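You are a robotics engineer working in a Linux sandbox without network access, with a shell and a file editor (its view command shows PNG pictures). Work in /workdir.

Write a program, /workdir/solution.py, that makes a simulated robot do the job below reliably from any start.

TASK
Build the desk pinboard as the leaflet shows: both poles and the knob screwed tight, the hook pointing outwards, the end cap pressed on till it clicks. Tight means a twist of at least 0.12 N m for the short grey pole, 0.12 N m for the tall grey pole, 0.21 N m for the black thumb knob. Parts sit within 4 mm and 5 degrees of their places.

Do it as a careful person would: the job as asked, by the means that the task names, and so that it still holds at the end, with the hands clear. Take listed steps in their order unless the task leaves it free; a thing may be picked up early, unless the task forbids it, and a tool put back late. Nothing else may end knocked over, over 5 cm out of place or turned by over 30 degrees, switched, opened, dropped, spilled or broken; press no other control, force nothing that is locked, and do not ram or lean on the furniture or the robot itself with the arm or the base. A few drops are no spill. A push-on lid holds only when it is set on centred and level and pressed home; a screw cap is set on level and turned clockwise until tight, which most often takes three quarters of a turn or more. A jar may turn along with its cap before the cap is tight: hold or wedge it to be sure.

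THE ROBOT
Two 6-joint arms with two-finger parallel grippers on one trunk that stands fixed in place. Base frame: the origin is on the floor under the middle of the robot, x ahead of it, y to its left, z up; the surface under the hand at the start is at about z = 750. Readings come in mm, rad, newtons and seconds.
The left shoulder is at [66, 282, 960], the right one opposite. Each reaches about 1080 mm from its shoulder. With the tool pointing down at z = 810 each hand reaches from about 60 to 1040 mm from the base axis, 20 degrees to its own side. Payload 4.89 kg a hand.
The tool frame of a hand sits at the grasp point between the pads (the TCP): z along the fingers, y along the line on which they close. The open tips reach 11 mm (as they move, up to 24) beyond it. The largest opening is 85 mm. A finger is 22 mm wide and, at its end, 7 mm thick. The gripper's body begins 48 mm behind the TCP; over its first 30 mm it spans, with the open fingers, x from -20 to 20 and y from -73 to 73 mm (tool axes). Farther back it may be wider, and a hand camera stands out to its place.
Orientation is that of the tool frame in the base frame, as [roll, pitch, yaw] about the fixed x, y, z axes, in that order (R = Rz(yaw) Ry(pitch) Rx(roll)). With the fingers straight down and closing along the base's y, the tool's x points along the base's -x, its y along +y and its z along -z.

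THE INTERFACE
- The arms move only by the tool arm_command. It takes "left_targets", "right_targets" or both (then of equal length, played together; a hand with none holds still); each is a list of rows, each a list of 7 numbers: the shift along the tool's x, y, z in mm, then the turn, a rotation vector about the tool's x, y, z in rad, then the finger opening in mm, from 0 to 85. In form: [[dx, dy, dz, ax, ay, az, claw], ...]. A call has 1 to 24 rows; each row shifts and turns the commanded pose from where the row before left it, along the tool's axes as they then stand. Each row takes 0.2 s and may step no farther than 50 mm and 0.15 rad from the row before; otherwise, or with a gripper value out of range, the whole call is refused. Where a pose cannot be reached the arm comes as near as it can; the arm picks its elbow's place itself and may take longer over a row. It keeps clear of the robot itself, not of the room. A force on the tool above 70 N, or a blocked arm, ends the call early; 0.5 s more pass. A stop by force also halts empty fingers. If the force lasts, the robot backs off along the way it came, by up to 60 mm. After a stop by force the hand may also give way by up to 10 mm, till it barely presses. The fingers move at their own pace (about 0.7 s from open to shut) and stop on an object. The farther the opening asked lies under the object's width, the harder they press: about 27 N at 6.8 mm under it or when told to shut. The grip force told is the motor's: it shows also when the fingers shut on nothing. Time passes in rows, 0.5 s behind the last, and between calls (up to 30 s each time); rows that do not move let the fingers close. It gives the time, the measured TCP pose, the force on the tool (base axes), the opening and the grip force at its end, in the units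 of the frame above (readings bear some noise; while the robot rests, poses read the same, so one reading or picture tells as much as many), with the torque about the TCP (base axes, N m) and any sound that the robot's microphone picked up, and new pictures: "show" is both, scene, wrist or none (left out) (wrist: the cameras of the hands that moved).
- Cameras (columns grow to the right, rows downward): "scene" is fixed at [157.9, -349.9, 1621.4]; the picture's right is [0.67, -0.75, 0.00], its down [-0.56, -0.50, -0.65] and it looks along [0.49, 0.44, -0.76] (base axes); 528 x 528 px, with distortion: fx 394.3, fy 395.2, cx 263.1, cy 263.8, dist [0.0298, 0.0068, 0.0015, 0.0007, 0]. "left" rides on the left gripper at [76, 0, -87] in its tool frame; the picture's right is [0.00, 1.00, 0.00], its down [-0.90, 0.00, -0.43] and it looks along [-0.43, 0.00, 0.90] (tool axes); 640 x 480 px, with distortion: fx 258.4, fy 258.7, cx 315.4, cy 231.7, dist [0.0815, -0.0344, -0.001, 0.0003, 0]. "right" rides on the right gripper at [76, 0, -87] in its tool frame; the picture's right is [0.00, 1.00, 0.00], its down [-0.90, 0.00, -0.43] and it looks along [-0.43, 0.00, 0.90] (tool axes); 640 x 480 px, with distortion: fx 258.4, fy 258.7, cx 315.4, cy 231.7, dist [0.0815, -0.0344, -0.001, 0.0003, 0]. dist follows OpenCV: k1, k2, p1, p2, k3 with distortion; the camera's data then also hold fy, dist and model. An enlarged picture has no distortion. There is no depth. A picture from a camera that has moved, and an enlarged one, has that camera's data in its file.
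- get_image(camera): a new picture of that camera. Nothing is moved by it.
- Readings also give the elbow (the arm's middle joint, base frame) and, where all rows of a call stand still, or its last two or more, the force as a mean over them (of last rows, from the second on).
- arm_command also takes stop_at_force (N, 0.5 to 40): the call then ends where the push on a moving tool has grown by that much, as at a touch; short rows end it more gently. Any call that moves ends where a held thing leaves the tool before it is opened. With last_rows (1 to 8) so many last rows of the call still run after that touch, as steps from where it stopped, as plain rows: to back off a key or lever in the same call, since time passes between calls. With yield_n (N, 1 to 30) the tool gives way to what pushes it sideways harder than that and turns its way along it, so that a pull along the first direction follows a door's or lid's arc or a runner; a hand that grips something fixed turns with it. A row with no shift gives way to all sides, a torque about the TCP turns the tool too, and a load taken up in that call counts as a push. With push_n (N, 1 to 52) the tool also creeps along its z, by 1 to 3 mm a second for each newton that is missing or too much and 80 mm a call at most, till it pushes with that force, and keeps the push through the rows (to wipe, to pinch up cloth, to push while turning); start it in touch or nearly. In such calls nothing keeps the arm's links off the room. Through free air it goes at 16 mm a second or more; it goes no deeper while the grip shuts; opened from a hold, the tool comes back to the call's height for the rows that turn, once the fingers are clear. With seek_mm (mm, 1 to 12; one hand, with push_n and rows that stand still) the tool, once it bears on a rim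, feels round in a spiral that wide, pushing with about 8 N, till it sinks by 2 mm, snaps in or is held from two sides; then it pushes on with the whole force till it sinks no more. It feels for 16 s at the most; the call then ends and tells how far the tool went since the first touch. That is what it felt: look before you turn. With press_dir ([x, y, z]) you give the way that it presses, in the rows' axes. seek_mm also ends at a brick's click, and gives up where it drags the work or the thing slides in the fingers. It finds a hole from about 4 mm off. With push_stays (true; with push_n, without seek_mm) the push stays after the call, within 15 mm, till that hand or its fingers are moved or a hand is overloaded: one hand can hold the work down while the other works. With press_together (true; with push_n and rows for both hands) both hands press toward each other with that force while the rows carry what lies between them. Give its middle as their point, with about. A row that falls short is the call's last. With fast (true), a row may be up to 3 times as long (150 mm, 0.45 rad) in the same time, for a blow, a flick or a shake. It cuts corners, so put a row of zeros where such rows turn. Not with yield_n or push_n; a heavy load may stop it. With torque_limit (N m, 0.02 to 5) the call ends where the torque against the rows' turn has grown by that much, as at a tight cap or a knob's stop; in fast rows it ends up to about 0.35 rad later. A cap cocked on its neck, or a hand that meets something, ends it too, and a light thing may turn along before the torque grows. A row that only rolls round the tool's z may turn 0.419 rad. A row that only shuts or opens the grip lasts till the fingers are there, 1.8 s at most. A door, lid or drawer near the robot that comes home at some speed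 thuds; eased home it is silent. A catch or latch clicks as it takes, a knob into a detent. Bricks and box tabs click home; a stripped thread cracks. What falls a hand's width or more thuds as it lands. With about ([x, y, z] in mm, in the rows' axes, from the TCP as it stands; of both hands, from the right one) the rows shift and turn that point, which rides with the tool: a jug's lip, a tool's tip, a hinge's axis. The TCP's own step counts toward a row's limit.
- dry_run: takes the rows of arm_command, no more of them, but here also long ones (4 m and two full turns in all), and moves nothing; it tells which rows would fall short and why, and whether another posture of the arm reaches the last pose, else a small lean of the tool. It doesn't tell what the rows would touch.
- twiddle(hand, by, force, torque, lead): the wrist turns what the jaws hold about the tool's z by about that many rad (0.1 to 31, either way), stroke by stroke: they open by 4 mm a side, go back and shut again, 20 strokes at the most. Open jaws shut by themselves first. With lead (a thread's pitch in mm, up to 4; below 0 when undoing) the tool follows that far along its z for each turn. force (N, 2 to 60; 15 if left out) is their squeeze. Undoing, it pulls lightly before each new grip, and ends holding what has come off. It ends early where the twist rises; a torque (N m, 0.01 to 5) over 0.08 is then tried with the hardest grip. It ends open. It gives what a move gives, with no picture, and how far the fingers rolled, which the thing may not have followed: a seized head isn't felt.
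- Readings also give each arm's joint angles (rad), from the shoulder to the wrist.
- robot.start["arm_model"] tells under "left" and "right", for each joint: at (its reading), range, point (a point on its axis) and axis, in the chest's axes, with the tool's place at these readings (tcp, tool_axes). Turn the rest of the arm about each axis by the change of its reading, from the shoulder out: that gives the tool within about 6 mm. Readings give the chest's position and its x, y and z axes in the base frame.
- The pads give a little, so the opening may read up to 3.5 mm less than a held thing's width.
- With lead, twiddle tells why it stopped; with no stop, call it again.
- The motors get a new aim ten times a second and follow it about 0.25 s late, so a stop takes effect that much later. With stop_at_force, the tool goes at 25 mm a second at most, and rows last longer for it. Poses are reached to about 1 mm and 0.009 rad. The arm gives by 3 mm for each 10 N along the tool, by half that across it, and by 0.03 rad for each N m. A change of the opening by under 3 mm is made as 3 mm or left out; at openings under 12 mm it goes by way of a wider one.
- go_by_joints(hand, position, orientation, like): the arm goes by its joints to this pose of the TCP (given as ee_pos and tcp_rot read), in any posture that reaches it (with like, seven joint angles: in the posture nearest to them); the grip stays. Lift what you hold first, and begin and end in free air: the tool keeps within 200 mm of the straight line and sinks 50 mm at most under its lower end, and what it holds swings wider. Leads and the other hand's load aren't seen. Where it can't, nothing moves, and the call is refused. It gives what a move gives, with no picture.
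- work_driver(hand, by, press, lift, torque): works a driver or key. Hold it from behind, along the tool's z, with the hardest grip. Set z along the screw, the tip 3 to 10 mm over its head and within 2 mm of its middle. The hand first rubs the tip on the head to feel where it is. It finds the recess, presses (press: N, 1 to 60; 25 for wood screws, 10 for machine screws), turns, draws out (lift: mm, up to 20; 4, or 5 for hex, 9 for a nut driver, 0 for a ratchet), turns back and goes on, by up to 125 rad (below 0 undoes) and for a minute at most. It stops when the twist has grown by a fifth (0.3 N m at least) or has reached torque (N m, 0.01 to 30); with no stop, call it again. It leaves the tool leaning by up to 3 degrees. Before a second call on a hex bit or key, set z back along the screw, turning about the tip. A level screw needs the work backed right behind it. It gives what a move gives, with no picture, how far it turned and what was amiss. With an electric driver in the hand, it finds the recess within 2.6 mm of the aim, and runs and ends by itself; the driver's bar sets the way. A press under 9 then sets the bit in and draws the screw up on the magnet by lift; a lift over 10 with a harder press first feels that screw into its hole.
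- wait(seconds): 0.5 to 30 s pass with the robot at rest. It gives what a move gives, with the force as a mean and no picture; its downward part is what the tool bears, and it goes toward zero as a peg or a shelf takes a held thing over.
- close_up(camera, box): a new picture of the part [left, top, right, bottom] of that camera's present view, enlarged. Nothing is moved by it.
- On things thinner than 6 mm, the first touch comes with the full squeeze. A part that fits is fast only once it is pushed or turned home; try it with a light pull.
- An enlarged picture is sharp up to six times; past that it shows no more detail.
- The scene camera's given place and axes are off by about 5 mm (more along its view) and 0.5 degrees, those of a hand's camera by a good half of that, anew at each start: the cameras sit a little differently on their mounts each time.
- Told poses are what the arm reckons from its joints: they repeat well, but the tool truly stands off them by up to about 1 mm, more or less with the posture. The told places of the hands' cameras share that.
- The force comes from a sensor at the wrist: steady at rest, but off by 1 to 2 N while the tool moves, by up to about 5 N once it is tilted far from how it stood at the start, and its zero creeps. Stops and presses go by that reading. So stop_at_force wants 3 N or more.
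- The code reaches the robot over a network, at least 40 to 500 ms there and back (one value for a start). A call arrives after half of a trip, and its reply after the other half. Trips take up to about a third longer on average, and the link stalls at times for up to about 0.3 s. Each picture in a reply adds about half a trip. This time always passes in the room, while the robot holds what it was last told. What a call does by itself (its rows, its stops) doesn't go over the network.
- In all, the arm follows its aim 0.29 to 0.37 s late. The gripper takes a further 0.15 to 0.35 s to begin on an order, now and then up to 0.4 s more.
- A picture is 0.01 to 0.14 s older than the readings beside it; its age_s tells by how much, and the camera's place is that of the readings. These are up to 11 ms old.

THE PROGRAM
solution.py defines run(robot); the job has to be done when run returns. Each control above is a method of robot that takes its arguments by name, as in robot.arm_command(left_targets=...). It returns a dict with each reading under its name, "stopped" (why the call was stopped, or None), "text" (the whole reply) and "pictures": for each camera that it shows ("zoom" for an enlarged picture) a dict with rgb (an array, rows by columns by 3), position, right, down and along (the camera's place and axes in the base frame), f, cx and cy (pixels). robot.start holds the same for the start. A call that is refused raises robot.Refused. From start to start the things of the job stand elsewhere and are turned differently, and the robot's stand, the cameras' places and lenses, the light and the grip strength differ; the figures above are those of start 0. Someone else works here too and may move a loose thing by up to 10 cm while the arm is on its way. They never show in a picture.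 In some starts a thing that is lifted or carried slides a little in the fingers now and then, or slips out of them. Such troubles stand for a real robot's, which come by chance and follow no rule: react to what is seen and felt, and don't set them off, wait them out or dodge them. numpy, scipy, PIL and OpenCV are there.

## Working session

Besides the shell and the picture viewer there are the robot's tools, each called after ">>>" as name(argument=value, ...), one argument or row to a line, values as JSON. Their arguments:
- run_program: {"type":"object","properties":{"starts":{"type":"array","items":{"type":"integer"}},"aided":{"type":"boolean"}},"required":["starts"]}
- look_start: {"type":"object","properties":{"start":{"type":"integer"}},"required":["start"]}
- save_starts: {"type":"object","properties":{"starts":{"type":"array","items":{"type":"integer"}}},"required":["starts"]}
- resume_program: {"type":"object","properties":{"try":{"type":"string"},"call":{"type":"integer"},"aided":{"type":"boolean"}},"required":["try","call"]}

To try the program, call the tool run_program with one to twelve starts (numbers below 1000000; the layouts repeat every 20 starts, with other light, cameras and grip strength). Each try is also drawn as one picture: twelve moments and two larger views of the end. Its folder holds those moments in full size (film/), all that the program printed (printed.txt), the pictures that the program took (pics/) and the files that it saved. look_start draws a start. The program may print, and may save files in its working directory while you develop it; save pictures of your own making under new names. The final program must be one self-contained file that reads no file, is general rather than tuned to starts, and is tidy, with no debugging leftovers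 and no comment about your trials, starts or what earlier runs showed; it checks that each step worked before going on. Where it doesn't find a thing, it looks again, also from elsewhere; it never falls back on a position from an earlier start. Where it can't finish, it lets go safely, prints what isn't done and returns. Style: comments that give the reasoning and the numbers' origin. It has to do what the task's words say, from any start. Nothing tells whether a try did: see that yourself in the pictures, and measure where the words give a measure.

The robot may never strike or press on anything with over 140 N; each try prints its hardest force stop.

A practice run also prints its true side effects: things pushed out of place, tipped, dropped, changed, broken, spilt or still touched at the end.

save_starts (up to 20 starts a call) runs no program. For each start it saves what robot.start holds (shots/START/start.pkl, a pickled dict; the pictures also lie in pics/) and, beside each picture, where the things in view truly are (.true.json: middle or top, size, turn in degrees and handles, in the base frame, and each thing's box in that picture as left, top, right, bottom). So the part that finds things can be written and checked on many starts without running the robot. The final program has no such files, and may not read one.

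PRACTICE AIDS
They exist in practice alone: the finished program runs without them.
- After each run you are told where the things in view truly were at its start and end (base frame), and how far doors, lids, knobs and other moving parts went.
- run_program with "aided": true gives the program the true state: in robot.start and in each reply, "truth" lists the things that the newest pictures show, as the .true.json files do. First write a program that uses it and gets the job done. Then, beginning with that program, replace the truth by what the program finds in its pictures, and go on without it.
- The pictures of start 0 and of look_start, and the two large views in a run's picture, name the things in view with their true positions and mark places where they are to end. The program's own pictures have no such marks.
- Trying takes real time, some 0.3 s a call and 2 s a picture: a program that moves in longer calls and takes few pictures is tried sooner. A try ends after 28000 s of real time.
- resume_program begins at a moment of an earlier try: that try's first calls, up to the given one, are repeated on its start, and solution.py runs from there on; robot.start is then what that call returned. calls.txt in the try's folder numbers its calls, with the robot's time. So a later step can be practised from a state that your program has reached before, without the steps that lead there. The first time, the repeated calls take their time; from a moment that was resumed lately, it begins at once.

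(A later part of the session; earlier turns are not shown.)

```bash
cd /workdir && cat src/30_fit.py src/40_arm.py
```

```text
# ======================================================================================
# Pictures, and fitting a thing's edges to them
# ======================================================================================

def camera_pose(picture):
    axes = np.array([picture["right"], picture["down"], picture["along"]]).T
    return frame(picture["position"], Rotation.from_matrix(axes).as_matrix())


class View:
    """An enlarged picture (these have no distortion) and the place of its camera."""

    def __init__(self, picture, hand, mount, screens):
        self.rgb, self.hand = np.asarray(picture["rgb"]), hand
        self.f, self.centre = picture["f"], np.array([picture["cx"], picture["cy"]])
        self.told = camera_pose(picture)
        self.pose = self.told @ mount
        self.screens = screens   # bodies that may be in the way, such as the fingers
        self._slopes = {}

    @property
    def eye(self):
        return self.pose[:3, 3]

    def behind(self, bodies):
        """The same view, with these bodies in the way as well."""
        view = copy(self)
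        view.screens = self.screens + bodies
        return view

    def moved(self, by):
        """The same view, taken to be from a slightly different place."""
        view = copy(self)
        view.pose = by @ self.pose
        return view

    def project(self, points):
        local = (points - self.eye) @ self.pose[:3, :3]
        return self.f * local[..., :2] / np.maximum(local[..., 2:], 1.0) + self.centre

    def shows(self, points, margin=4):
        pixels = self.project(points)
        size = np.array(self.rgb.shape[1::-1])
        inside = ((pixels > margin) & (pixels < size - 1 - margin)).all(-1)
        return inside & ~hidden(points, self.eye, self.screens)

    def scale(self, point):
        """Pixels to the mm at this point."""
        return self.f / max((point - self.eye) @ self.pose[:3, 2], 20.0)

    def edge_strength(self, pixels, normals, blur):
        """The colour step across edges with these normals, along one row of pixels each."""
        if blur not in self._slopes:
            smooth = cv2.GaussianBlur(self.rgb.astype(np.float32), (0, 0), blur)
            gain = 2.5 * math.hypot(blur, 1) / 8   # so that a clean step reads as its height
            self._slopes[blur] = [smooth] + [cv2.Sobel(smooth, -1, *axis, scale=gain)
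                                             for axis in ((1, 0), (0, 1))]
        level, dx, dy = (sample(image, pixels) for image in self._slopes[blur])
        nx, ny = normals[:, 0, None, None], normals[:, 1, None, None]
        across, along = (np.sqrt((slope ** 2).mean(-1))
                         for slope in (dx * nx + dy * ny, dy * nx - dx * ny))
        # As a share of the brightness there, an edge is as strong in the shade as in the light.
        return np.maximum(across - along, 0) / (level.mean((1, 2))[:, None] + 20)


def sample(image, pixels):
    pixels = pixels.astype(np.float32)
    return cv2.remap(image, pixels[..., 0], pixels[..., 1], cv2.INTER_LINEAR,
                     borderMode=cv2.BORDER_REPLICATE)


class Edges:
    """The points on a thing's edges that one view should show, for a guess of its pose."""

    def __init__(self, view, solids, pose, spacing=5):
        self.view = view
        self.scale = view.scale(apply(pose, (solids[0].low + solids[0].high) / 2))
        eye = apply(inverse(pose), view.eye)
        pieces = [piece for solid in solids if solid.edges
                  for piece in solid.outline(eye, max(spacing / self.scale, 0.7))]
        local, ways = (np.vstack(column) for column in zip(*pieces))
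        seen = ~hidden(local, eye, [(np.eye(4), solids)]) & view.shows(apply(pose, local))
        self.local = local[seen]
        self.pixels = view.project(apply(pose, self.local))
        ways = view.project(apply(pose, self.local + 0.1 * ways[seen])) - self.pixels
        self.normals = unit(ways[:, ::-1] * [1, -1] + 1e-12)

    def __len__(self):
        return len(self.local)

    def slopes(self, pose_of, values):
        """How far each point moves across its edge, in pixels, for each of the values."""
        columns = []
        for step in 1e-4 * np.eye(len(values)):
            moved = self.view.project(apply(pose_of(values + step), self.local))
            columns.append(((moved - self.pixels) * self.normals).sum(-1) / 1e-4)
        return np.array(columns).T

    def profile(self, reach, blur):
        """Edge strength along each point's normal, and the offsets that it was read at."""
        offsets = np.arange(-math.ceil(reach) - 1, math.ceil(reach) + 1.1, 0.5)
        pixels = self.pixels[:, None] + offsets[:, None] * self.normals[:, None]
        return self.view.edge_strength(pixels, self.normals, blur), offsets

    def match(self, reach):
        """The offset to the likeliest edge within reach pixels, and a weight for it."""
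        strength, offsets = self.profile(reach, 1.2)
        before, here, after = strength[:, :-2], strength[:, 1:-1], strength[:, 2:]
        peaks = np.where((here >= before) & (here > after), clear_edge(here), 0)
        best = (peaks * np.exp(-(offsets[1:-1] / reach) ** 2)).argmax(1)
        a, b, c, weight = (m[np.arange(len(self)), best] for m in (before, here, after, peaks))
        return offsets[best + 1] + 0.25 * (c - a) / np.maximum(2 * b - a - c, 1e-6), weight


def clear_edge(strength):
    """0 for grain (steps of 1 or 2 %), toward 1 for a clear edge (from about 10 %)."""
    return strength ** 2 / (strength ** 2 + 0.05 ** 2)


class Fit(namedtuple("Fit", "pose support count")):
    @property
    def evidence(self):
        """Edges that are found speak for the pose, missing ones against it; 0.4 is found by chance."""
        return (self.support - 0.4) * self.count


def fit(solids, guess, views, spread, about=None):
    """Move a thing from the guess till its edges lie on those in the views.

    spread: how far off the guess may be, in three shifts and three turns along the axes
    of the frame `about` (the room's axes at the thing's origin if left out). The result's
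    support is the share of the `count` edge points in view that found an edge.
    """
    about = frame(guess[:3, 3]) if about is None else about
    spread = np.array(spread, float)
    free = np.eye(6)[spread > 0] * spread
    rest = inverse(about) @ guess

    def pose_of(values):
        return about @ twist(values @ free) @ rest

    def edges_at(values, spacing=5):
        found = (Edges(view, solids, pose_of(values), spacing) for view in views)
        return [edges for edges in found if len(edges) > 3]

    values = np.zeros(len(free))
    for share in (1, 0.25):   # the search is linear, so it is made again round its first result
        values = values + share * coarse_search(
            edges_at(values, 8), lambda step: pose_of(values + share * step), len(free))
    for reach_mm, reach_px in ((1.5, 4), (1.0, 3), (0.6, 2.5), (0.4, 2), (0.4, 2)):
        normal, pull = np.eye(len(free)), -values
        for edges in edges_at(values):
            reach = max(reach_mm * edges.scale, reach_px)
            offset, weight = edges.match(reach)
            slopes = edges.slopes(pose_of, values)
            # Neighbouring points share their errors, so each counts as good to 3 pixels.
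            weight = weight / (1 + (2 * offset / reach) ** 2) / 3 ** 2
            normal += slopes.T @ (slopes * weight[:, None])
            pull += slopes.T @ (offset * weight)
        values = values + np.linalg.solve(normal, pull)
    hits = []
    for edges in edges_at(values):
        tolerance = max(0.5 * edges.scale, 1.5)
        offset, weight = edges.match(tolerance)
        hits.extend(weight * (np.abs(offset) < tolerance))
    return Fit(pose_of(values), float(np.mean(hits)) if hits else 0.0, len(hits))


def coarse_search(all_edges, pose_of, size):
    """Try many poses within the spread, so that no edge locks on to its neighbour."""
    values = np.zeros(size)
    tables = []
    for edges in all_edges:
        slopes = edges.slopes(pose_of, values)
        reach = min(np.abs(slopes).sum(1).max(), 150)
        blur = float(np.clip(round(0.5 * edges.scale), 1.2, 3))
        strength, offsets = edges.profile(reach, blur)
        tables.append((slopes, clear_edge(strength), offsets))
    if not tables:
        return values
    random = np.random.default_rng(0)
    trials = np.vstack([values, random.uniform(-1, 1, (3000, size)), random.normal(0, 0.25, (1000, size))])
    for scatter in (0.2, 0.1, 0.05, 0.025, 0):
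        score = 0
        for slopes, clear, offsets in tables:
            index = np.rint((trials @ slopes.T - offsets[0]) * 2).astype(int)
            score = score + clear[np.arange(len(clear)), np.clip(index, 0, len(offsets) - 1)].sum(1)
        best = trials[np.argsort(-score * (1 - 0.03 * (trials ** 2).mean(1)))[:50]]
        trials = np.vstack([best, (best + random.normal(0, scatter, (25, 50, size))).reshape(-1, size)])
    return best[0]


def mouth_seen(part, pose, views):
    """Over 0 if the views show a hole where this pose has the part's mouth, under 0 if they show none.

    A hole is darker than its rim by 0.4 to 0.8 (as a logarithm), a closed end by about 0.1.
    """
    height, radius = part.mouth
    circle = np.c_[np.cos(ALL_ROUND), np.sin(ALL_ROUND), 0 * ALL_ROUND]
    votes = []
    for view in views:
        hole, rim = (apply(pose, circle * r + height * UP) for r in (radius - 1.8, radius + 1.5))
        facing = unit(view.eye - rim.mean(0)) @ pose[:3, 2] * (1 if height else -1)
        shown = view.shows(rim)
        if facing > 0.2 and shown.mean() > 0.6:
            level = np.log(view.rgb.mean(2, dtype=np.float32) + 8)
            inside, outside = sample(level, view.project(np.array([hole, rim])[:, shown]))
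            votes.append(facing * (np.median(outside - inside) - 0.3))
    return sum(votes)


def calibrate(solids, pose, views, mount):
    """Find how a hand's camera truly sits, from views of one thing at several wrist turns.

    Turning the wrist swings the camera round the tool's true axis, which shows where that
    axis lies in the camera's frame; the thing's known size gives the distance. Returns the
    mount's correction, the thing's pose and the remaining error in pixels.
    """
    # The mount is off by about 3 mm and 0.3 degrees; the arm's reckoning tilts the desk a bit.
    spread = np.array([3, 3, 3, 0.006, 0.006, 0.006, 10, 10, 0.01, 0.002, 0.002, 0.05])
    matches = []
    for view in views:
        own = fit(solids, pose, [view], (8, 8, 3, 0.004, 0.004, 0.03))
        edges = Edges(view, solids, own.pose)
        offset, weight = edges.match(2.5)
        matches.append((view, edges, edges.pixels + offset[:, None] * edges.normals, weight))

    def poses_of(values):
        step = values * spread
        return twist(step[:6]), frame(pose[:3, 3]) @ twist(step[6:]) @ frame(axes=pose[:3, :3])

    def errors(values):
        correction, thing = poses_of(values)
        result = []
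        for view, edges, found, _ in matches:
            view.pose = view.told @ mount @ correction
            result.append(((view.project(apply(thing, edges.local)) - found) * edges.normals).sum(1))
        return np.concatenate(result)

    values, weight = np.zeros(12), np.concatenate([match[3] for match in matches])
    for tolerance in (20, 5, 1, 1, 1):
        error = errors(values)
        slopes = np.array([errors(values + step) - error for step in 1e-4 * np.eye(12)]).T / 1e-4
        weighted = slopes.T * weight / (1 + (error / tolerance) ** 2) / 3 ** 2
        values -= np.linalg.solve(weighted @ slopes + np.eye(12), weighted @ error + values)
    error = np.abs(errors(values))
    correction, thing = poses_of(values)
    return mount @ correction, thing, float(np.median(error[weight > 0.5]))


# ======================================================================================
# An arm, its gripper and its camera
# ======================================================================================

# Lengths from robot.start["arm_model"]: the upper arm, the forearm, the link between the
# last two wrist joints, the TCP's distance from them, and how far the tool runs inward of
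# the plane in which the arm bends.
UPPER_ARM, FOREARM, WRIST_LINK, TOOL, OFFSET = 425.0, 392.0, 100.0, 242.0, 134.0
REACH = UPPER_ARM + FOREARM - 10   # never quite stretched
TRUNK = 200.0                      # the wrist stays this far ahead of the robot's middle
ROLL_LIMIT = 2.98                  # the last joint ends at 3.05


class Setback(Exception):
    """A step did not work; it may be tried again."""


class Arm:
    def __init__(self, robot, hand):
        self.robot, self.hand = robot, hand
        self.side = 1 if hand == "left" else -1
        self.root = np.add(robot.start["chest position"], robot.start["arm_model"][hand]["point"][0])
        self.snapped = False   # whether a snap has been heard
        self.read(robot.start)
        self.aim, self.opening = self.pose, 85.0
        # Where it waits: high, short of the desk, with its camera on the desk's middle.
        self.home = frame((400, 370 * self.side, 1200), turn(z=-0.85 * self.side) @ turn(y=-0.45) @ DOWN)
        self.lens = robot.start["pictures"][hand]
        self.camera = inverse(self.pose) @ camera_pose(self.lens)   # in the tool's frame, as told
        self.mount = np.eye(4)                                      # its correction
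        self.touching = False
        self.refused = []                                           # poses that it would not go to
        self.part, self.in_hand, self.held = None, None, None       # what it holds, how, how wide

    # ---- geometry ----

    def wrist(self, place, axis):
        """For a tool at this place along this axis: the wrist's middle, the way in which
        the arm reaches out, the way to its left, and the way of the wrist's link."""
        middle = place - TOOL * axis
        x, y = (middle - self.root)[:2]
        bearing = math.atan2(y, x) + self.side * math.asin(min(OFFSET / math.hypot(x, y), 1))
        ahead = np.array([math.cos(bearing), math.sin(bearing), 0])
        left = np.cross(UP, ahead)
        return middle, ahead, left, unit(np.cross(axis, left))

    def roll(self, pose):
        """The last joint's angle."""
        link = self.wrist(pose[:3, 3], pose[:3, 2])[3]
        return math.atan2(link @ pose[:3, 1], -link @ pose[:3, 0])

    def rolled(self, place, axis, roll):
        """The tool's pose at this place, along this axis, with the last joint at this angle."""
        link = self.wrist(place, axis)[3]
        return frame(place, np.array([-link, np.cross(link, axis), axis]).T @ turn(z=roll))

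    def balls(self, pose):
        """Centres and radii of balls that fill the arm's links, and by how many mm the pose is in reach."""
        middle, ahead, left, link = self.wrist(pose[:3, 3], pose[:3, 2])
        inward, bend = -self.side * left, middle - WRIST_LINK * link
        out, up = (bend - self.root) @ ahead, (bend - self.root) @ UP
        span = math.hypot(out, up)
        margin = min(span - 250, REACH - span, bend[0] - TRUNK, middle[0] - TRUNK,
                     100 * (ROLL_LIMIT - abs(self.roll(pose))))
        rise = math.atan2(up, out) + math.acos(min((UPPER_ARM ** 2 + span ** 2 - FOREARM ** 2)
                                                   / (2 * UPPER_ARM * span), 1))
        elbow = self.root + UPPER_ARM * (math.cos(rise) * ahead + math.sin(rise) * UP)
        # The radii are the housings' as pictures show them, and 8 mm to spare.
        links = [(self.root + 138 * inward, elbow + 138 * inward, 66),
                 (elbow + 138 * inward, elbow + 7 * inward, 66),
                 (elbow + 7 * inward, bend - 127 * inward, 50),
                 (bend - 150 * inward, bend, 48),
                 (bend - 20 * link, middle, 48),
                 (middle - 20 * pose[:3, 2], middle + 60 * pose[:3, 2], 48)]
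        pieces = [np.linspace([*a, r], [*b, r], int(np.linalg.norm(b - a) / 25) + 2) for a, b, r in links]
        return np.vstack(pieces)[:, :3], np.vstack(pieces)[:, 3], margin

    def reaches(self, pose):
        return self.balls(pose)[2] > 0

    def bodies(self, pose, spare=0.0):
        """The arm with its tool at this pose, as the other arm has to mind it."""
        centres, radii, _ = self.balls(pose)
        return [(pose, gripper(self.width) + [CAMERA_HOUSING]), (np.eye(4), [Balls(centres, radii + spare)])]

    def facing(self, point, bearing, dip, distance):
        """The tool's pose from which the camera sees the point 8 degrees off the fingers' way,
        in the middle of the field that they leave free."""
        eye = point - distance * (turn(z=bearing) @ turn(y=dip))[:, 0]
        axes = turn(z=bearing) @ turn(y=dip + 0.14 - math.pi / 2) @ DOWN
        return frame(eye - axes @ self.camera[:3, 3], axes)

    # ---- moving ----

    def read(self, reply):
        angles = reply[self.hand + "_tcp_rot"]
        self.pose = frame(reply[self.hand + "_ee_pos"], Rotation.from_euler("xyz", angles).as_matrix())
        self.width = reply[self.hand + "_gripper_width"]
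        self.force = np.array(reply[self.hand + "_ft_force"])
        self.reply = reply
        self.snapped |= "heard: snap" in reply["text"]

    def rows(self, poses):
        """The command that leads the aim through the poses.

        The robot takes shifts to 0.1 mm; what a row loses by that, the next one makes up for.
        """
        rows = []
        for pose in poses:
            step = inverse(self.aim) @ pose
            step = np.r_[step[:3, 3].round(1), rotvec(step[:3, :3]).round(4)]
            self.aim = self.aim @ twist(step)
            rows.append([*map(float, [*step, self.opening])])
        return {self.hand + "_targets": rows}

    def follow(self, poses, **options):
        """Play one row for each pose; returns why the arm stopped early, or None."""
        for first in range(0, len(poses), 24):
            self.read(self.robot.arm_command(**self.rows(poses[first:first + 24]), **options))
            stopped = self.reply["stopped"]
            miss = self.pose[:3, 3] - self.aim[:3, 3]
            if stopped and "on the row's line" in stopped:   # a touch, always on an upright way
                self.aim = raised(self.aim, miss[2])
            elif stopped or "push_n" in options:
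                self.aim = self.pose
            elif np.linalg.norm(miss) > 8:
                self.aim, stopped = self.pose, "it fell short"
            elif not options and not self.touching:
                self.resync(miss)
            if stopped:
                return stopped
        return None

    def resync(self, miss):
        """Keep self.aim on the robot's own aim, from which the rows count.

        The arm stands up to 0.45 mm (each way) and 0.005 rad off its aim; more is drift.
        """
        self.aim = shifted(self.aim, miss * (1 if np.linalg.norm(miss) > 1 else 0.2))
        if np.linalg.norm(rotvec(self.aim[:3, :3].T @ self.pose[:3, :3])) > 0.011:
            self.aim = frame(self.aim[:3, 3], self.pose[:3, :3])

    def move(self, pose, step=30, **options):
        return self.follow(between(self.aim, pose, step) + [pose], **options)

    def lift(self, by, step=15):
        return self.move(raised(self.aim, by), step)

    def feel_down(self, by, step=2.5, force=6):
        """Go down till something is touched; short rows keep the touch gentle."""
        return self.move(raised(self.aim, -by), step, stop_at_force=force)

    def height(self, goal):
        """How far the held part is aimed over this goal."""
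        return (self.aim @ self.in_hand - goal)[2, 3]

    def weigh(self):
        """The mean force and torque on the tool while it rests."""
        self.read(self.robot.wait(seconds=0.5))
        return np.array([self.force, self.reply[self.hand + "_ft_torque"]])

    def grip(self, opening):
        self.opening = min(opening, 85.0)
        self.follow([self.aim] * 3)

    def load(self):
        """Points on what it holds, in the tool's frame."""
        return apply(self.in_hand, skin(self.part.solids, 12)) if self.part else None

    def check_hold(self):
        if self.part and abs(self.width - self.held) > 2:
            raise Setback(f"the {self.part.name} has slipped out of its grip")

    # ---- looking ----

    def look(self, points, margin=12):
        """An enlarged picture that frames the points, as far as the camera sees them."""
        local = apply(inverse(self.pose @ self.camera), points)
        slopes = local[:, :2] / np.maximum(local[:, 2:], 20)
        # The lens's first term of distortion is all that matters for framing.
        slopes *= 1 + self.lens["dist"][0] * np.minimum((slopes ** 2).sum(1, keepdims=True), 1)
        size = np.array(self.lens["rgb"].shape[1::-1])
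        pixels = np.clip(self.lens["f"] * slopes + [self.lens["cx"], self.lens["cy"]], 0, size)
        low, high = pixels.min(0) - margin, pixels.max(0) + margin
        box = size * np.clip(((high - low) / size).max(), 1 / 6, 1)   # sharp up to six times
        corner = np.clip((low + high - box) / 2, 0, size - box)
        reply = self.robot.close_up(camera=self.hand, box=[*map(round, [*corner, *(corner + box)])])
        return View(reply["pictures"]["zoom"], self.hand, self.mount, [(self.pose, gripper(self.width))])


def between(start, end, step):
    """Poses on the straight way, at most step mm and 0.14 rad (a row's limit is 0.15) apart."""
    shift, swing = end[:3, 3] - start[:3, 3], rotvec(start[:3, :3].T @ end[:3, :3])
    count = math.ceil(max(np.linalg.norm(shift) / step, np.linalg.norm(swing) / 0.14, 1e-3))
    return [frame(start[:3, 3] + share * shift, start[:3, :3] @ turn(*(share * swing)))
            for share in np.arange(1, count + 1) / count]
```

```bash
cd /workdir && cat src/45_scan.py src/50_plan.py src/55_desk.py
```

```text
# ======================================================================================
# Finding things by their colours, in several views at once
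# ======================================================================================

# How each colour differs from the desk beside it, and by how much that varies: in the
# logarithms of green, of red over green and of blue over green. Light and colour cast
# cancel out in these differences.
COLOURS = {
    "desk": ((0, 0, 0), (0.45, 0.016, 0.022)),
    "slate": ((-0.23, -0.09, 0.17), (0.14, 0.025, 0.03)),
    "black": ((-0.85, -0.075, 0.135), (0.22, 0.03, 0.045)),
    "grey": ((-0.17, -0.055, 0.04), (0.2, 0.03, 0.03)),
    "cream": ((0.33, -0.055, 0.1), (0.2, 0.025, 0.025)),
    "wood": ((0.1, 0.08, -0.15), (0.3, 0.03, 0.045)),
    "pink": ((-0.08, 0.23, 0.08), (0.25, 0.04, 0.03)),
    "teal": ((-0.3, -0.7, 0.13), (0.45, 0.25, 0.06)),
    "purple": ((-0.7, 0.03, 0.5), (0.45, 0.05, 0.15)),
    "blue": ((-0.2, -0.37, 0.63), (0.35, 0.08, 0.1)),
    "yellow": ((0.45, -0.06, -0.78), (0.3, 0.07, 0.15)),
}
VOXEL = 4.0   # mm; a quarter of the thinnest thing that is looked for


class Tints:
    """The colours of one view. `patch` is a box round a piece of the desk top, and `hue`
    is about how the desk looks to this camera, if that is known."""

    def __init__(self, view, patch, hue):
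        self.view = view
        red, green, blue = cv2.split(np.log(cv2.GaussianBlur(view.rgb.astype(np.float32), (0, 0), 1) + 8))
        tints = np.dstack([green, red - green, blue - green])
        rows, columns = np.mgrid[1.5:green.shape[0]:4, 1.5:green.shape[1]:4]
        slopes = (np.c_[columns.ravel(), rows.ravel()] - view.centre) / view.f
        rays = np.c_[slopes, np.ones(len(slopes))] @ view.pose[:3, :3].T
        self.ground = view.eye + rays * (view.eye[2] - TABLE) / np.maximum(-rays[:, 2:], 0.1)
        self.open = ~self.covered(view.screens)
        on_desk = self.mask(patch.distance(self.ground) < 1) & self.open
        hues = tints[on_desk][::7, 1:]
        if hue is None:   # it is the commonest on the patch, and warmer than most things on it
            hue = np.array([np.percentile(hues[:, 0], 65), np.percentile(hues[:, 1], 35)])
        for _ in range(6):
            hue = np.average(hues, 0, np.exp(-((hues - hue) ** 2).sum(1) / 0.03 ** 2) + 1e-9)
        self.hue = hue
        tints[..., 1:] -= hue
        bare = (on_desk & (np.linalg.norm(tints[..., 1:], axis=2) < 0.04)).astype(np.float32)
        tints -= (cv2.GaussianBlur(tints * bare[..., None], (0, 0), 25) + 0.01 * tints[bare > 0].mean(0)) / (
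            cv2.GaussianBlur(bare, (0, 0), 25)[..., None] + 0.01)
        self.tints, self._matches = tints, {}

    def mask(self, flags):
        """From the coarse grid of rays to the picture's pixels."""
        height, width = self.view.rgb.shape[:2]
        return cv2.resize(flags.reshape(-1, width // 4).astype(np.float32), (width, height)) > 0

    def covered(self, bodies):
        return self.mask(hidden(self.ground, self.view.eye, bodies))

    def likeness(self, colour):
        middle, tolerance = np.float32(COLOURS[colour])
        return np.exp(-0.5 * (((self.tints - middle) / tolerance) ** 2).sum(2))

    def match(self, colour):
        """For each pixel 0 to 1: whether it has this colour rather than the desk's or any other."""
        if colour not in self._matches:
            like = self.likeness(colour)
            self._matches[colour] = like / (like + 0.03 + (0 if colour == "desk" else self.likeness("desk")))
        return self._matches[colour]


def inner_points(thing):
    """For each of a thing's colours, points a little under its surface."""
    points = np.random.default_rng(0).uniform(thing.hull.low, thing.hull.high, (40000, 3))
    solids = [solid for solid in thing.solids if solid.colour]
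    distances = np.array([solid.distance(points) for solid in solids])
    colours = np.array([solid.colour for solid in solids])[distances.argmin(0)]
    under_skin = np.abs(distances.min(0) + 2.5) < 1.5
    return {colour: points[(colours == colour) & under_skin][:200] for colour in set(colours)}


def ring_points(thing, rest):
    """Points on the desk 4 to 10 mm round a thing that rests in this way, in its own frame."""
    if thing.solids is LEAFLET:   # which hides the desk behind it; its ends count as much as its front
        return np.array([point for k in range(50) for point in (
            (k * 89 % 420 - 210, -7, 0), ((-217, 217)[k % 2], k * 17 % 50, 0))])
    corners = apply(rest, thing.hull.skin(1000))
    grid = np.mgrid[tuple(slice(a - 12, b + 12, 2) for a, b in zip(corners.min(0)[:2], corners.max(0)))]
    points = np.c_[grid.reshape(2, -1).T, np.full(grid[0].size, -1)]
    bare = ~hidden(points, 1e6 * UP, [(rest, thing.solids)])
    away = 2 * cv2.distanceTransform(np.uint8(bare).reshape(grid[0].shape), cv2.DIST_L2, 5).ravel()
    return apply(inverse(rest), np.random.default_rng(0).permutation(points[(away > 4) & (away < 10)])[:200])


def shell_points(thing):
    """Points 6 to 12 mm outside a thing's hull, in its own frame."""
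    points = np.random.default_rng(0).uniform(thing.hull.low - 12, thing.hull.high + 12, (2000, 3))
    return points[np.abs(thing.hull.distance(points) - 9) < 3][:200]


class Scan:
    """The space over the desk, seen from several places.

    A point inside a thing has that thing's colour in every view; a point beside it has not.
    """

    def __init__(self, views, top, hues, patch=None):
        self.tints = [Tints(view, patch or top, hues.get(view.hand)) for view in views]
        self.low = np.array([*(top.low[:2] - 20), TABLE - VOXEL / 2])
        self.size = np.array([*np.ceil((top.high - top.low + 40)[:2] / VOXEL), 62], int)
        self.bare = self.votes("desk", TABLE)[0].max(0)   # where any view shows the desk

    def votes(self, colour, height):
        """For each view and each cell at this height: whether it shows the colour, and whether it counts."""
        layers = []
        for tints in self.tints:
            view = tints.view
            to_camera = view.pose[:3, :3].T @ np.c_[VOXEL * np.eye(3)[:, 1::-1], [*self.low[:2], height] - view.eye]
            lens = np.array([[view.f, 0, view.centre[0]], [0, view.f, view.centre[1]], [0, 0, 1]])
            layers.append([cv2.warpPerspective(image, lens @ to_camera, tuple(self.size[1::-1]),
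                                               flags=cv2.WARP_INVERSE_MAP | cv2.INTER_LINEAR)
                           for image in (tints.match(colour) * tints.open, np.float32(tints.open))])
        return np.array(layers).swapaxes(0, 1)

    def volume(self, colour, doubt):
        """The share of the views that show this colour, for each cell; the lowest cells lie under the
        desk's top. The doubt counts as so many views against it."""
        levels = (self.votes(colour, self.low[2] + VOXEL * k).sum(1) for k in range(1, self.size[2]))
        return np.dstack([0 * self.bare] + [shown / (counted + doubt) for shown, counted in levels])

    def cells(self, places):
        cells = np.clip(np.rint((places - self.low) / VOXEL).astype(int), 0, self.size - 1)
        return tuple(np.moveaxis(cells, -1, 0))

    def desk_top(self):
        """The box round the largest piece of desk colour."""
        bare = cv2.morphologyEx(np.uint8(self.bare > 0.5), cv2.MORPH_OPEN, np.ones((7, 7)))
        pieces = cv2.connectedComponentsWithStats(bare)[2][1:]
        if not len(pieces) or pieces[:, 4].max() * VOXEL ** 2 < 300 ** 2:
            raise Setback("the desk is not in view")
        column, row, width, depth, _ = pieces[pieces[:, 4].argmax()]
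        corner = self.low[:2] + VOXEL * np.array([row, column])
        return Box(*zip(corner, corner + VOXEL * np.array([depth - 1, width - 1])), (TABLE, TABLE))

    def explain(self, thing):
        """Take the pixels that show a thing out of the search for the next ones."""
        for tints in self.tints:
            cover = cv2.dilate(np.uint8(tints.covered([thing.body])), np.ones((3, 3))) > 0
            if thing.solids is not LEAFLET:   # which has pictures of all the parts on it
                cover &= sum(tints.match(solid.colour) for solid in thing.solids if solid.colour) > 0.2
            tints.open = tints.open & ~cover

    def judge(self, groups, ground):
        """A function that tells for poses, up to 1, whether a thing's colours are seen there
        (groups of its points, each with a volume), and the ground at the points of a ring round it."""
        def score(poses, ring, use=None):
            def mean(points, table):
                places = points[:use] @ poses[:, :3, :3].transpose(0, 2, 1) + poses[:, None, :3, 3]
                return table[self.cells(places)[:table.ndim]].mean(1)
            return np.mean([mean(*group) ** 0.5 for group in groups], 0) ** 2 * (0.3 + 0.7 * mean(ring, ground))
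        return score

    def colours(self, thing, doubt=0.3):
        return [(points, self.volume(colour, doubt)) for colour, points in inner_points(thing).items()]

    def desk_judge(self, thing):
        """A judge for a thing with bare desk round it. Brown card may lie at a leaflet's foot."""
        card = self.votes("wood", TABLE)[0].max(0) if thing.solids is LEAFLET else 0
        return self.judge(self.colours(thing), np.maximum(self.bare, card))

    def candidates(self, thing, judge, rest):
        """The best few poses for a thing that rests on the desk in this way."""
        places = self.low + VOXEL * np.mgrid[5:self.size[0] - 5:2, 5:self.size[1] - 5:2, :1].reshape(3, -1).T
        places[:, 2] = TABLE + apply(rest, thing.middle)[2]
        turns = [turn(z=yaw) @ rest[:3, :3] for yaw in (thing.yaws if thing.yaw_shows(rest) else [0])]
        return best_poses(thing, partial(judge, ring=ring_points(thing, rest)), places, turns, (5, 5, 0, 0, 0, 0.06))

    def leads(self, part):
        """The best few poses for a part that may lie anyhow, and on top of other things."""
        groups = self.colours(part, 1.5)   # in mid air, one or two views agree by chance
        coloured = np.max([volume for _, volume in groups], 0)
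        score = partial(self.judge(groups, 1 - coloured), ring=shell_points(part))
        thick = uniform_filter(coloured, 3)[6:-6, 6:-6, ::2]   # not in the dark gap behind the desk
        cells = np.array(np.unravel_index(np.argsort(-thick, None)[:6000], thick.shape)).T * [1, 1, 2] + [6, 6, 0]
        turns = [turn(z=yaw) @ tip for tip in part.tips for yaw in (ALL_ROUND if part.yaw_shows(tip) else [0])]
        poses = best_poses(part, score, self.low + VOXEL * cells, turns, (3, 3, 3, 0.05, 0.05, 0.05))
        return [pose for pose in poses if score(pose[None])[0] > 0.15]


def best_poses(thing, score, places, turns, scatter):
    """Up to five poses, 30 mm apart, that score best with the thing's middle at one of the places."""
    shortlist = []
    for axes in turns:
        poses = np.tile(thing.centred(np.zeros(3), axes), (len(places), 1, 1))
        poses[:, :3, 3] += places
        shortlist.append(poses[np.argsort(-score(poses, use=10))[:200]])
    poses = np.vstack(shortlist)
    poses, found = poses[np.argsort(-score(poses))], []
    while len(poses) and len(found) < 5:
        found.append(polish(score, poses[0], thing.middle, scatter))
        poses = poses[np.linalg.norm((poses - poses[0])[:, :2] @ [*thing.middle, 1], axis=1) > 30]
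    return found


def polish(score, pose, middle, scatter):
    """Climb to the best pose nearby, by ever smaller random steps."""
    random = np.random.default_rng(0)
    for share in (1, 1, 0.6, 0.6, 0.3, 0.3, 0.15):
        about = frame(apply(pose, middle))
        trials = np.array([pose] + [about @ twist(step) @ inverse(about) @ pose
                                    for step in random.normal(0, share, (60, 6)) * scatter])
        pose = trials[score(trials).argmax()]
    return pose

# ======================================================================================
# Planning: grips, routes and viewpoints that keep the whole arm clear of the room
# ======================================================================================

@lru_cache(None)
def hand_balls(opening):
    """Points on the hand, and the room that each wants: 0.5 mm at the tips, more further up."""
    solids = gripper(opening) + [CAMERA_HOUSING]
    points = np.vstack([solid.skin(7 if solid.high[2] > -10 else 13) for solid in solids])
    return points, 0.5 + 0.04 * (tip_reach(opening) - points[:, 2])


def clearance(arm, pose, opening, bodies, within, load=None):
    """The gaps between the bodies and the arm, with a load's points in the tool's frame.

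    A pose out of reach counts as one more gap, below 0.
    """
    centres, sizes, margin = arm.balls(pose)
    points, radii = hand_balls(round(opening))
    if load is not None:
        points, radii = np.vstack([points, load]), np.r_[radii, np.zeros(len(load))]
    return np.r_[gaps(np.vstack([apply(pose, points), centres]), np.r_[radii, sizes], bodies, within),
                 within if margin > 0 else margin]


def crowding(arm, poses, opening, bodies, load=None):
    """0 where all the poses leave 12 mm of room, up to 1 for each tight spot, inf at a touch."""
    worst = 0.0
    for pose in poses:
        room = clearance(arm, pose, opening, bodies, 12.0, load)
        if room.min() < 0:
            return math.inf
        worst = max(worst, ((1 - room / 12) ** 2).sum())
    return worst


def cheapest(options, extra_cost):
    """Of (cost, option) pairs, the one with the least cost once the dear extra is added."""
    best = (math.inf, None)
    for cost, option in sorted(options, key=lambda pair: pair[0]):
        if cost >= best[0]:
            break
        cost += extra_cost(option)
        if cost < best[0]:
            best = (cost, option)
    return best


def strain(arm, pose):
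    """A cost for awkward poses: far from upright, rolled far, far away, or like one that failed."""
    slant = math.acos(np.clip(-pose[2, 2], -1, 1))
    if slant > 1.0 or not arm.reaches(pose):
        return math.inf
    failures = sum(np.linalg.norm((pose - other)[:3] * [100, 100, 100, 0.5]) < 70 for other in arm.refused)
    return (0.6 * slant + 0.1 * abs(arm.roll(pose)) + np.linalg.norm(pose[:3, 3] - arm.root) / 2000
            + 2 * failures)


def handiest(arm, poses, grip, lift, opening, bodies):
    """Of these poses of a part, the one that best suits a hand that comes down on it, and its cost."""
    heights = np.linspace(0, lift, int(lift / 40) + 2)
    return cheapest([(strain(arm, pose @ grip), pose) for pose in poses], lambda pose: crowding(
        arm, [raised(pose @ grip, height) for height in heights], opening, bodies))


def pulled_in(arm, pose):
    """The pose, drawn toward the shoulder till the arm reaches it."""
    for _ in range(30):
        if arm.reaches(pose):
            break
        pose = shifted(pose, 10 * unit((arm.root - pose[:3, 3]) * [1, 1, 0]))
    return pose


def way_through(arm, stops, step):
    """Poses from stop to stop; the last joint turns evenly, so it never runs into its end."""
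    poses = [stops[0]]
    for start, end in zip(stops, stops[1:]):
        rolls = arm.roll(start), arm.roll(end)
        count = int(abs(rolls[1] - rolls[0]) / 0.8) + 1
        for share in np.arange(1, count + 1) / count:
            mix = start + share * (end - start)
            poses += between(poses[-1], arm.rolled(mix[:3, 3], unit(mix[:3, 2]),
                                                   np.interp(share, (0, 1), rolls)), step)
    return poses[1:]


def route(arm, start, goal, opening, bodies, load):
    """Stops on a way to the goal: straight if there is 25 mm of room, else up and over."""
    def room_at(pose):
        return clearance(arm, pose, opening, bodies, 25.0, load).min()

    def shortfall(poses):
        """How much room is missing; near its ends a way cannot have more than they have."""
        worst = 0.0
        for pose in poses:
            wanted = min([25.0] + [room + 0.15 * np.linalg.norm((pose - end)[:3, 3]) - 2
                                   for end, room in ends])
            room = room_at(pose)
            if room < min(wanted, 2):
                return math.inf
            worst = max(worst, wanted - room)
        return 30 * worst

    ends = [(pose, room_at(pose)) for pose in (start, goal)]
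    options = [[start, goal]]
    for rise, pull in product(range(0, 321, 40), (0, 120)):
        level = max(start[2, 3], goal[2, 3]) + rise
        first, last = (pulled_in(arm, raised(pose, level - pose[2, 3])) for pose in (start, goal))
        half_way = way_through(arm, [first, last], 40)
        middle = half_way[len(half_way) // 2]
        toward_home = unit(np.array([350, 150 * arm.side, level]) - middle[:3, 3])
        options.append([start, first, shifted(middle, pull * toward_home), last, goal])
    lengths = [np.linalg.norm(np.diff(np.array(stops)[:, :3, 3], axis=0), axis=1).sum()
               for stops in options]
    _, stops = cheapest(zip(lengths, options), lambda stops: shortfall(way_through(arm, stops, 20)))
    return stops


def clear_way(arm, start, goal, opening, bodies, load=None):
    """The stops on a clear way, by way of the arm's home if need be; None if there is none."""
    plan = partial(route, arm, opening=opening, bodies=bodies, load=load)
    stops = plan(start, goal)
    if stops is None and start is not arm.home and goal is not arm.home:
        there, back = plan(start, arm.home), plan(arm.home, goal)
        stops = there and back and there + back[1:]
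    return stops


# ======================================================================================
# The desk as the robot knows it, and moving about over it
# ======================================================================================

HOVER = 55.0   # lifts a pole out of its block, and brings the finger tips over any part
SEEN = 0.5     # a thing's edges find a support of 0.6 to 1 at its place, under 0.45 elsewhere


def placed(parts):
    """The parts' solids in the pinboard's frame."""
    return [moved(solid, part.place[:3, 3]) for part in parts for solid in part.solids]


class Desk:
    def __init__(self, robot):
        self.robot = robot
        self.arms = [Arm(robot, "left"), Arm(robot, "right")]
        self.base, self.parts = Thing("base", BASE), kit()
        self.block, self.rest = Thing("pole block", POLE_BLOCK, 2), Thing("panel rest", PANEL_REST, 2)
        self.things = [self.base, *self.parts, self.block, self.rest, *bystanders()]
        self.top, self.walls = None, []
        self.hues = {}    # the desk's, for each hand's camera
        self.built = []   # the parts that are on the pinboard

    def bodies(self, *without):
        for arm in self.arms:
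            if arm.part:
                arm.part.pose = arm.pose @ arm.in_hand
        return [thing.body for thing in self.things if thing.pose is not None and thing not in without]

    def obstacles(self, arm, *without):
        other = self.other(arm)
        return self.bodies(arm.part, *without) + self.walls + other.bodies(other.aim, 10)

    def other(self, arm):
        return self.arms[arm is self.arms[0]]

    def to_do(self):
        return [part for part in self.parts if part not in self.built]

    def goal(self, part):
        return self.base.pose @ part.place

    def on_board(self, part):
        """Whether the part is on its stud or pole, however far down."""
        off = inverse(self.goal(part)) @ part.pose
        return np.linalg.norm(off[:2, 3]) < 4 and off[2, 2] > 0.98 and -4 < off[2, 3] < part.over

    def move_board(self, pose):
        for part in self.built:
            part.pose = pose @ inverse(self.base.pose) @ part.pose
        self.base.pose = pose

    # ---- moving ----

    def way(self, arm, start, goal):
        return clear_way(arm, start, goal, arm.opening, self.obstacles(arm), arm.load())

    def go(self, arm, goal):
        if np.linalg.norm((goal - arm.aim)[:3] * [50, 50, 50, 1]) < 3:
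            return
        stops = self.way(arm, arm.aim, goal)
        stopped = "no way is clear" if stops is None else arm.follow(
            way_through(arm, stops, 25 if arm.part else 40) + [goal])
        arm.check_hold()
        if stopped:
            arm.refused.append(goal)
            raise Setback(f"the {arm.hand} arm did not get there: {stopped}")

    def park(self, arm):
        self.go(arm, arm.home)
        if not arm.part and arm.opening < 85:
            arm.grip(85)   # open fingers leave the camera most room

    def travel(self, arm, goal, opening=None):
        """Go there with the other arm out of the way, and with the fingers no wider than need be."""
        self.park(self.other(arm))
        if opening is not None and opening < arm.opening:
            arm.grip(opening)
        self.go(arm, goal)
        if opening is not None and opening > arm.opening:
            arm.grip(opening)

    def withdraw(self, arm):
        """Take a hand straight up, till it and what it holds are out from among the things."""
        for _ in range(20):
            room = clearance(arm, arm.aim, arm.opening, self.obstacles(arm), 20.0, arm.load())
            if room[:-1].min() >= 20 or not arm.reaches(raised(arm.aim, 15)):
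                break
            if arm.move(raised(arm.aim, 15), 5, stop_at_force=20):
                break
        arm.touching = False

    # ---- measuring ----

    def view(self, arm, points):
        return arm.look(points).behind(self.other(arm).bodies(self.other(arm).pose))

    def fit(self, solids, guess, views, subjects, *spreads, about=None):
        """Fit the subjects' solids to views in which all other things may hide something.

        Of several spreads, a later and wider one has to do clearly better to be believed.
        """
        views = [view.behind(self.bodies(*subjects)) for view in views]
        fits = [fit(solids, guess, views, spread, about) for spread in spreads]
        return max(enumerate(fits), key=lambda pair: pair[1].support - 0.05 * pair[0])[1]

    def board(self):
        """The pinboard as far as it is built, as one thing. The hook is left out, since it droops."""
        board = Thing("board", BASE + placed(part for part in self.built if part.solids is not HOOK))
        board.pose = self.base.pose
        return board

    def fit_board(self, part, views, rims):
        """Where the views show the board, exactly so at the rims that the part goes over.

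        All that is built makes sure that no edge is taken for another. But the parts have up
        to 1 mm of play, so the last word goes to those that the rims belong to.
        """
        about = frame(rims.mean(0))
        everything = [self.base] + [other for other in self.built if other.solids is not HOOK]
        rough = self.fit(self.board().solids, self.base.pose, views, everything,
                         (5, 5, 3, 0.004, 0.004, 0.02), about=about)
        if rough.support < 0.45:
            raise Setback("the base is not where it was")
        poles = [other for other in self.built if other.solids in POLES]
        carriers, solids = (([self.parts[0]], placed(self.parts[:1])) if part.solids is CUP
                            else ([self.base] + poles, BASE + placed(poles)))
        back = self.base.pose @ inverse(rough.pose)
        exact = self.fit(solids, self.base.pose, [view.moved(back) for view in views], carriers,
                         (1.2, 1.2, 0.6, 0.001, 0.001, 0.005), about=about)
        return inverse(back) @ exact.pose

    def measure(self, arm, thing, guess, *spreads):
        view = self.view(arm, apply(guess, thing.hull.skin(40)))
        return self.fit(thing.solids, guess, [view], [thing], *spreads)

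    def measure_loose(self, arm, part):
        """Look whether a loose part is still where it was, and exactly where."""
        lean = 0.03 if part.solids in POLES + (PANEL,) else 0
        view = self.view(arm, apply(part.pose, part.hull.skin(40)))
        found = self.fit(part.solids, part.pose, [view], [part], (6, 6, 1, lean, lean, 0.04 * part.yaw_shows(part.pose)),
                         about=frame(apply(part.pose, part.middle)))
        if found.support < SEEN:
            part.astray = True
            raise Setback(f"the {part.name} is no longer where it was")
        part.pose = found.pose

    def sunk(self, part, pose):
        """Whether other things fill a good share of the room that the part would take at this pose."""
        points = apply(pose, np.vstack(list(inner_points(part).values())))
        inside = [solid.distance(apply(inverse(at), points)) < 0
                  for at, solids in self.bodies(part, self.block, self.rest) + self.walls for solid in solids]
        return np.any(inside, 0).mean() > 0.15

    def make_out(self, part, views):
        """How a part lies that is within about 12 mm of its pose, from close views."""
        x, y, z = part.size
        spread = np.array([12, 12, 12, *np.minimum(16 / np.array([max(y, z), max(x, z), max(x, y)]), 0.27)])
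        spread[5] *= not part.round

        def fitted(pose, share):
            return self.fit(part.solids, pose, views, [part], share * spread, about=pose @ frame(part.middle))

        poses = part.lookalikes(part.pose)
        for share in (1, 0.4, 0.2):   # the best guesses get further rounds
            fits = sorted((fitted(pose, share) for pose in poses), key=lambda found: -found.evidence)
            poses = [found.pose for found in fits[:4]]
        if part.mouth is None:
            return fits[0]
        views = [view.behind(self.bodies(part) + self.walls) for view in views]
        return max([fits[0], fitted(part.upended(poses[0]), 0.25)], key=lambda found: mouth_seen(part, found.pose, views))
```

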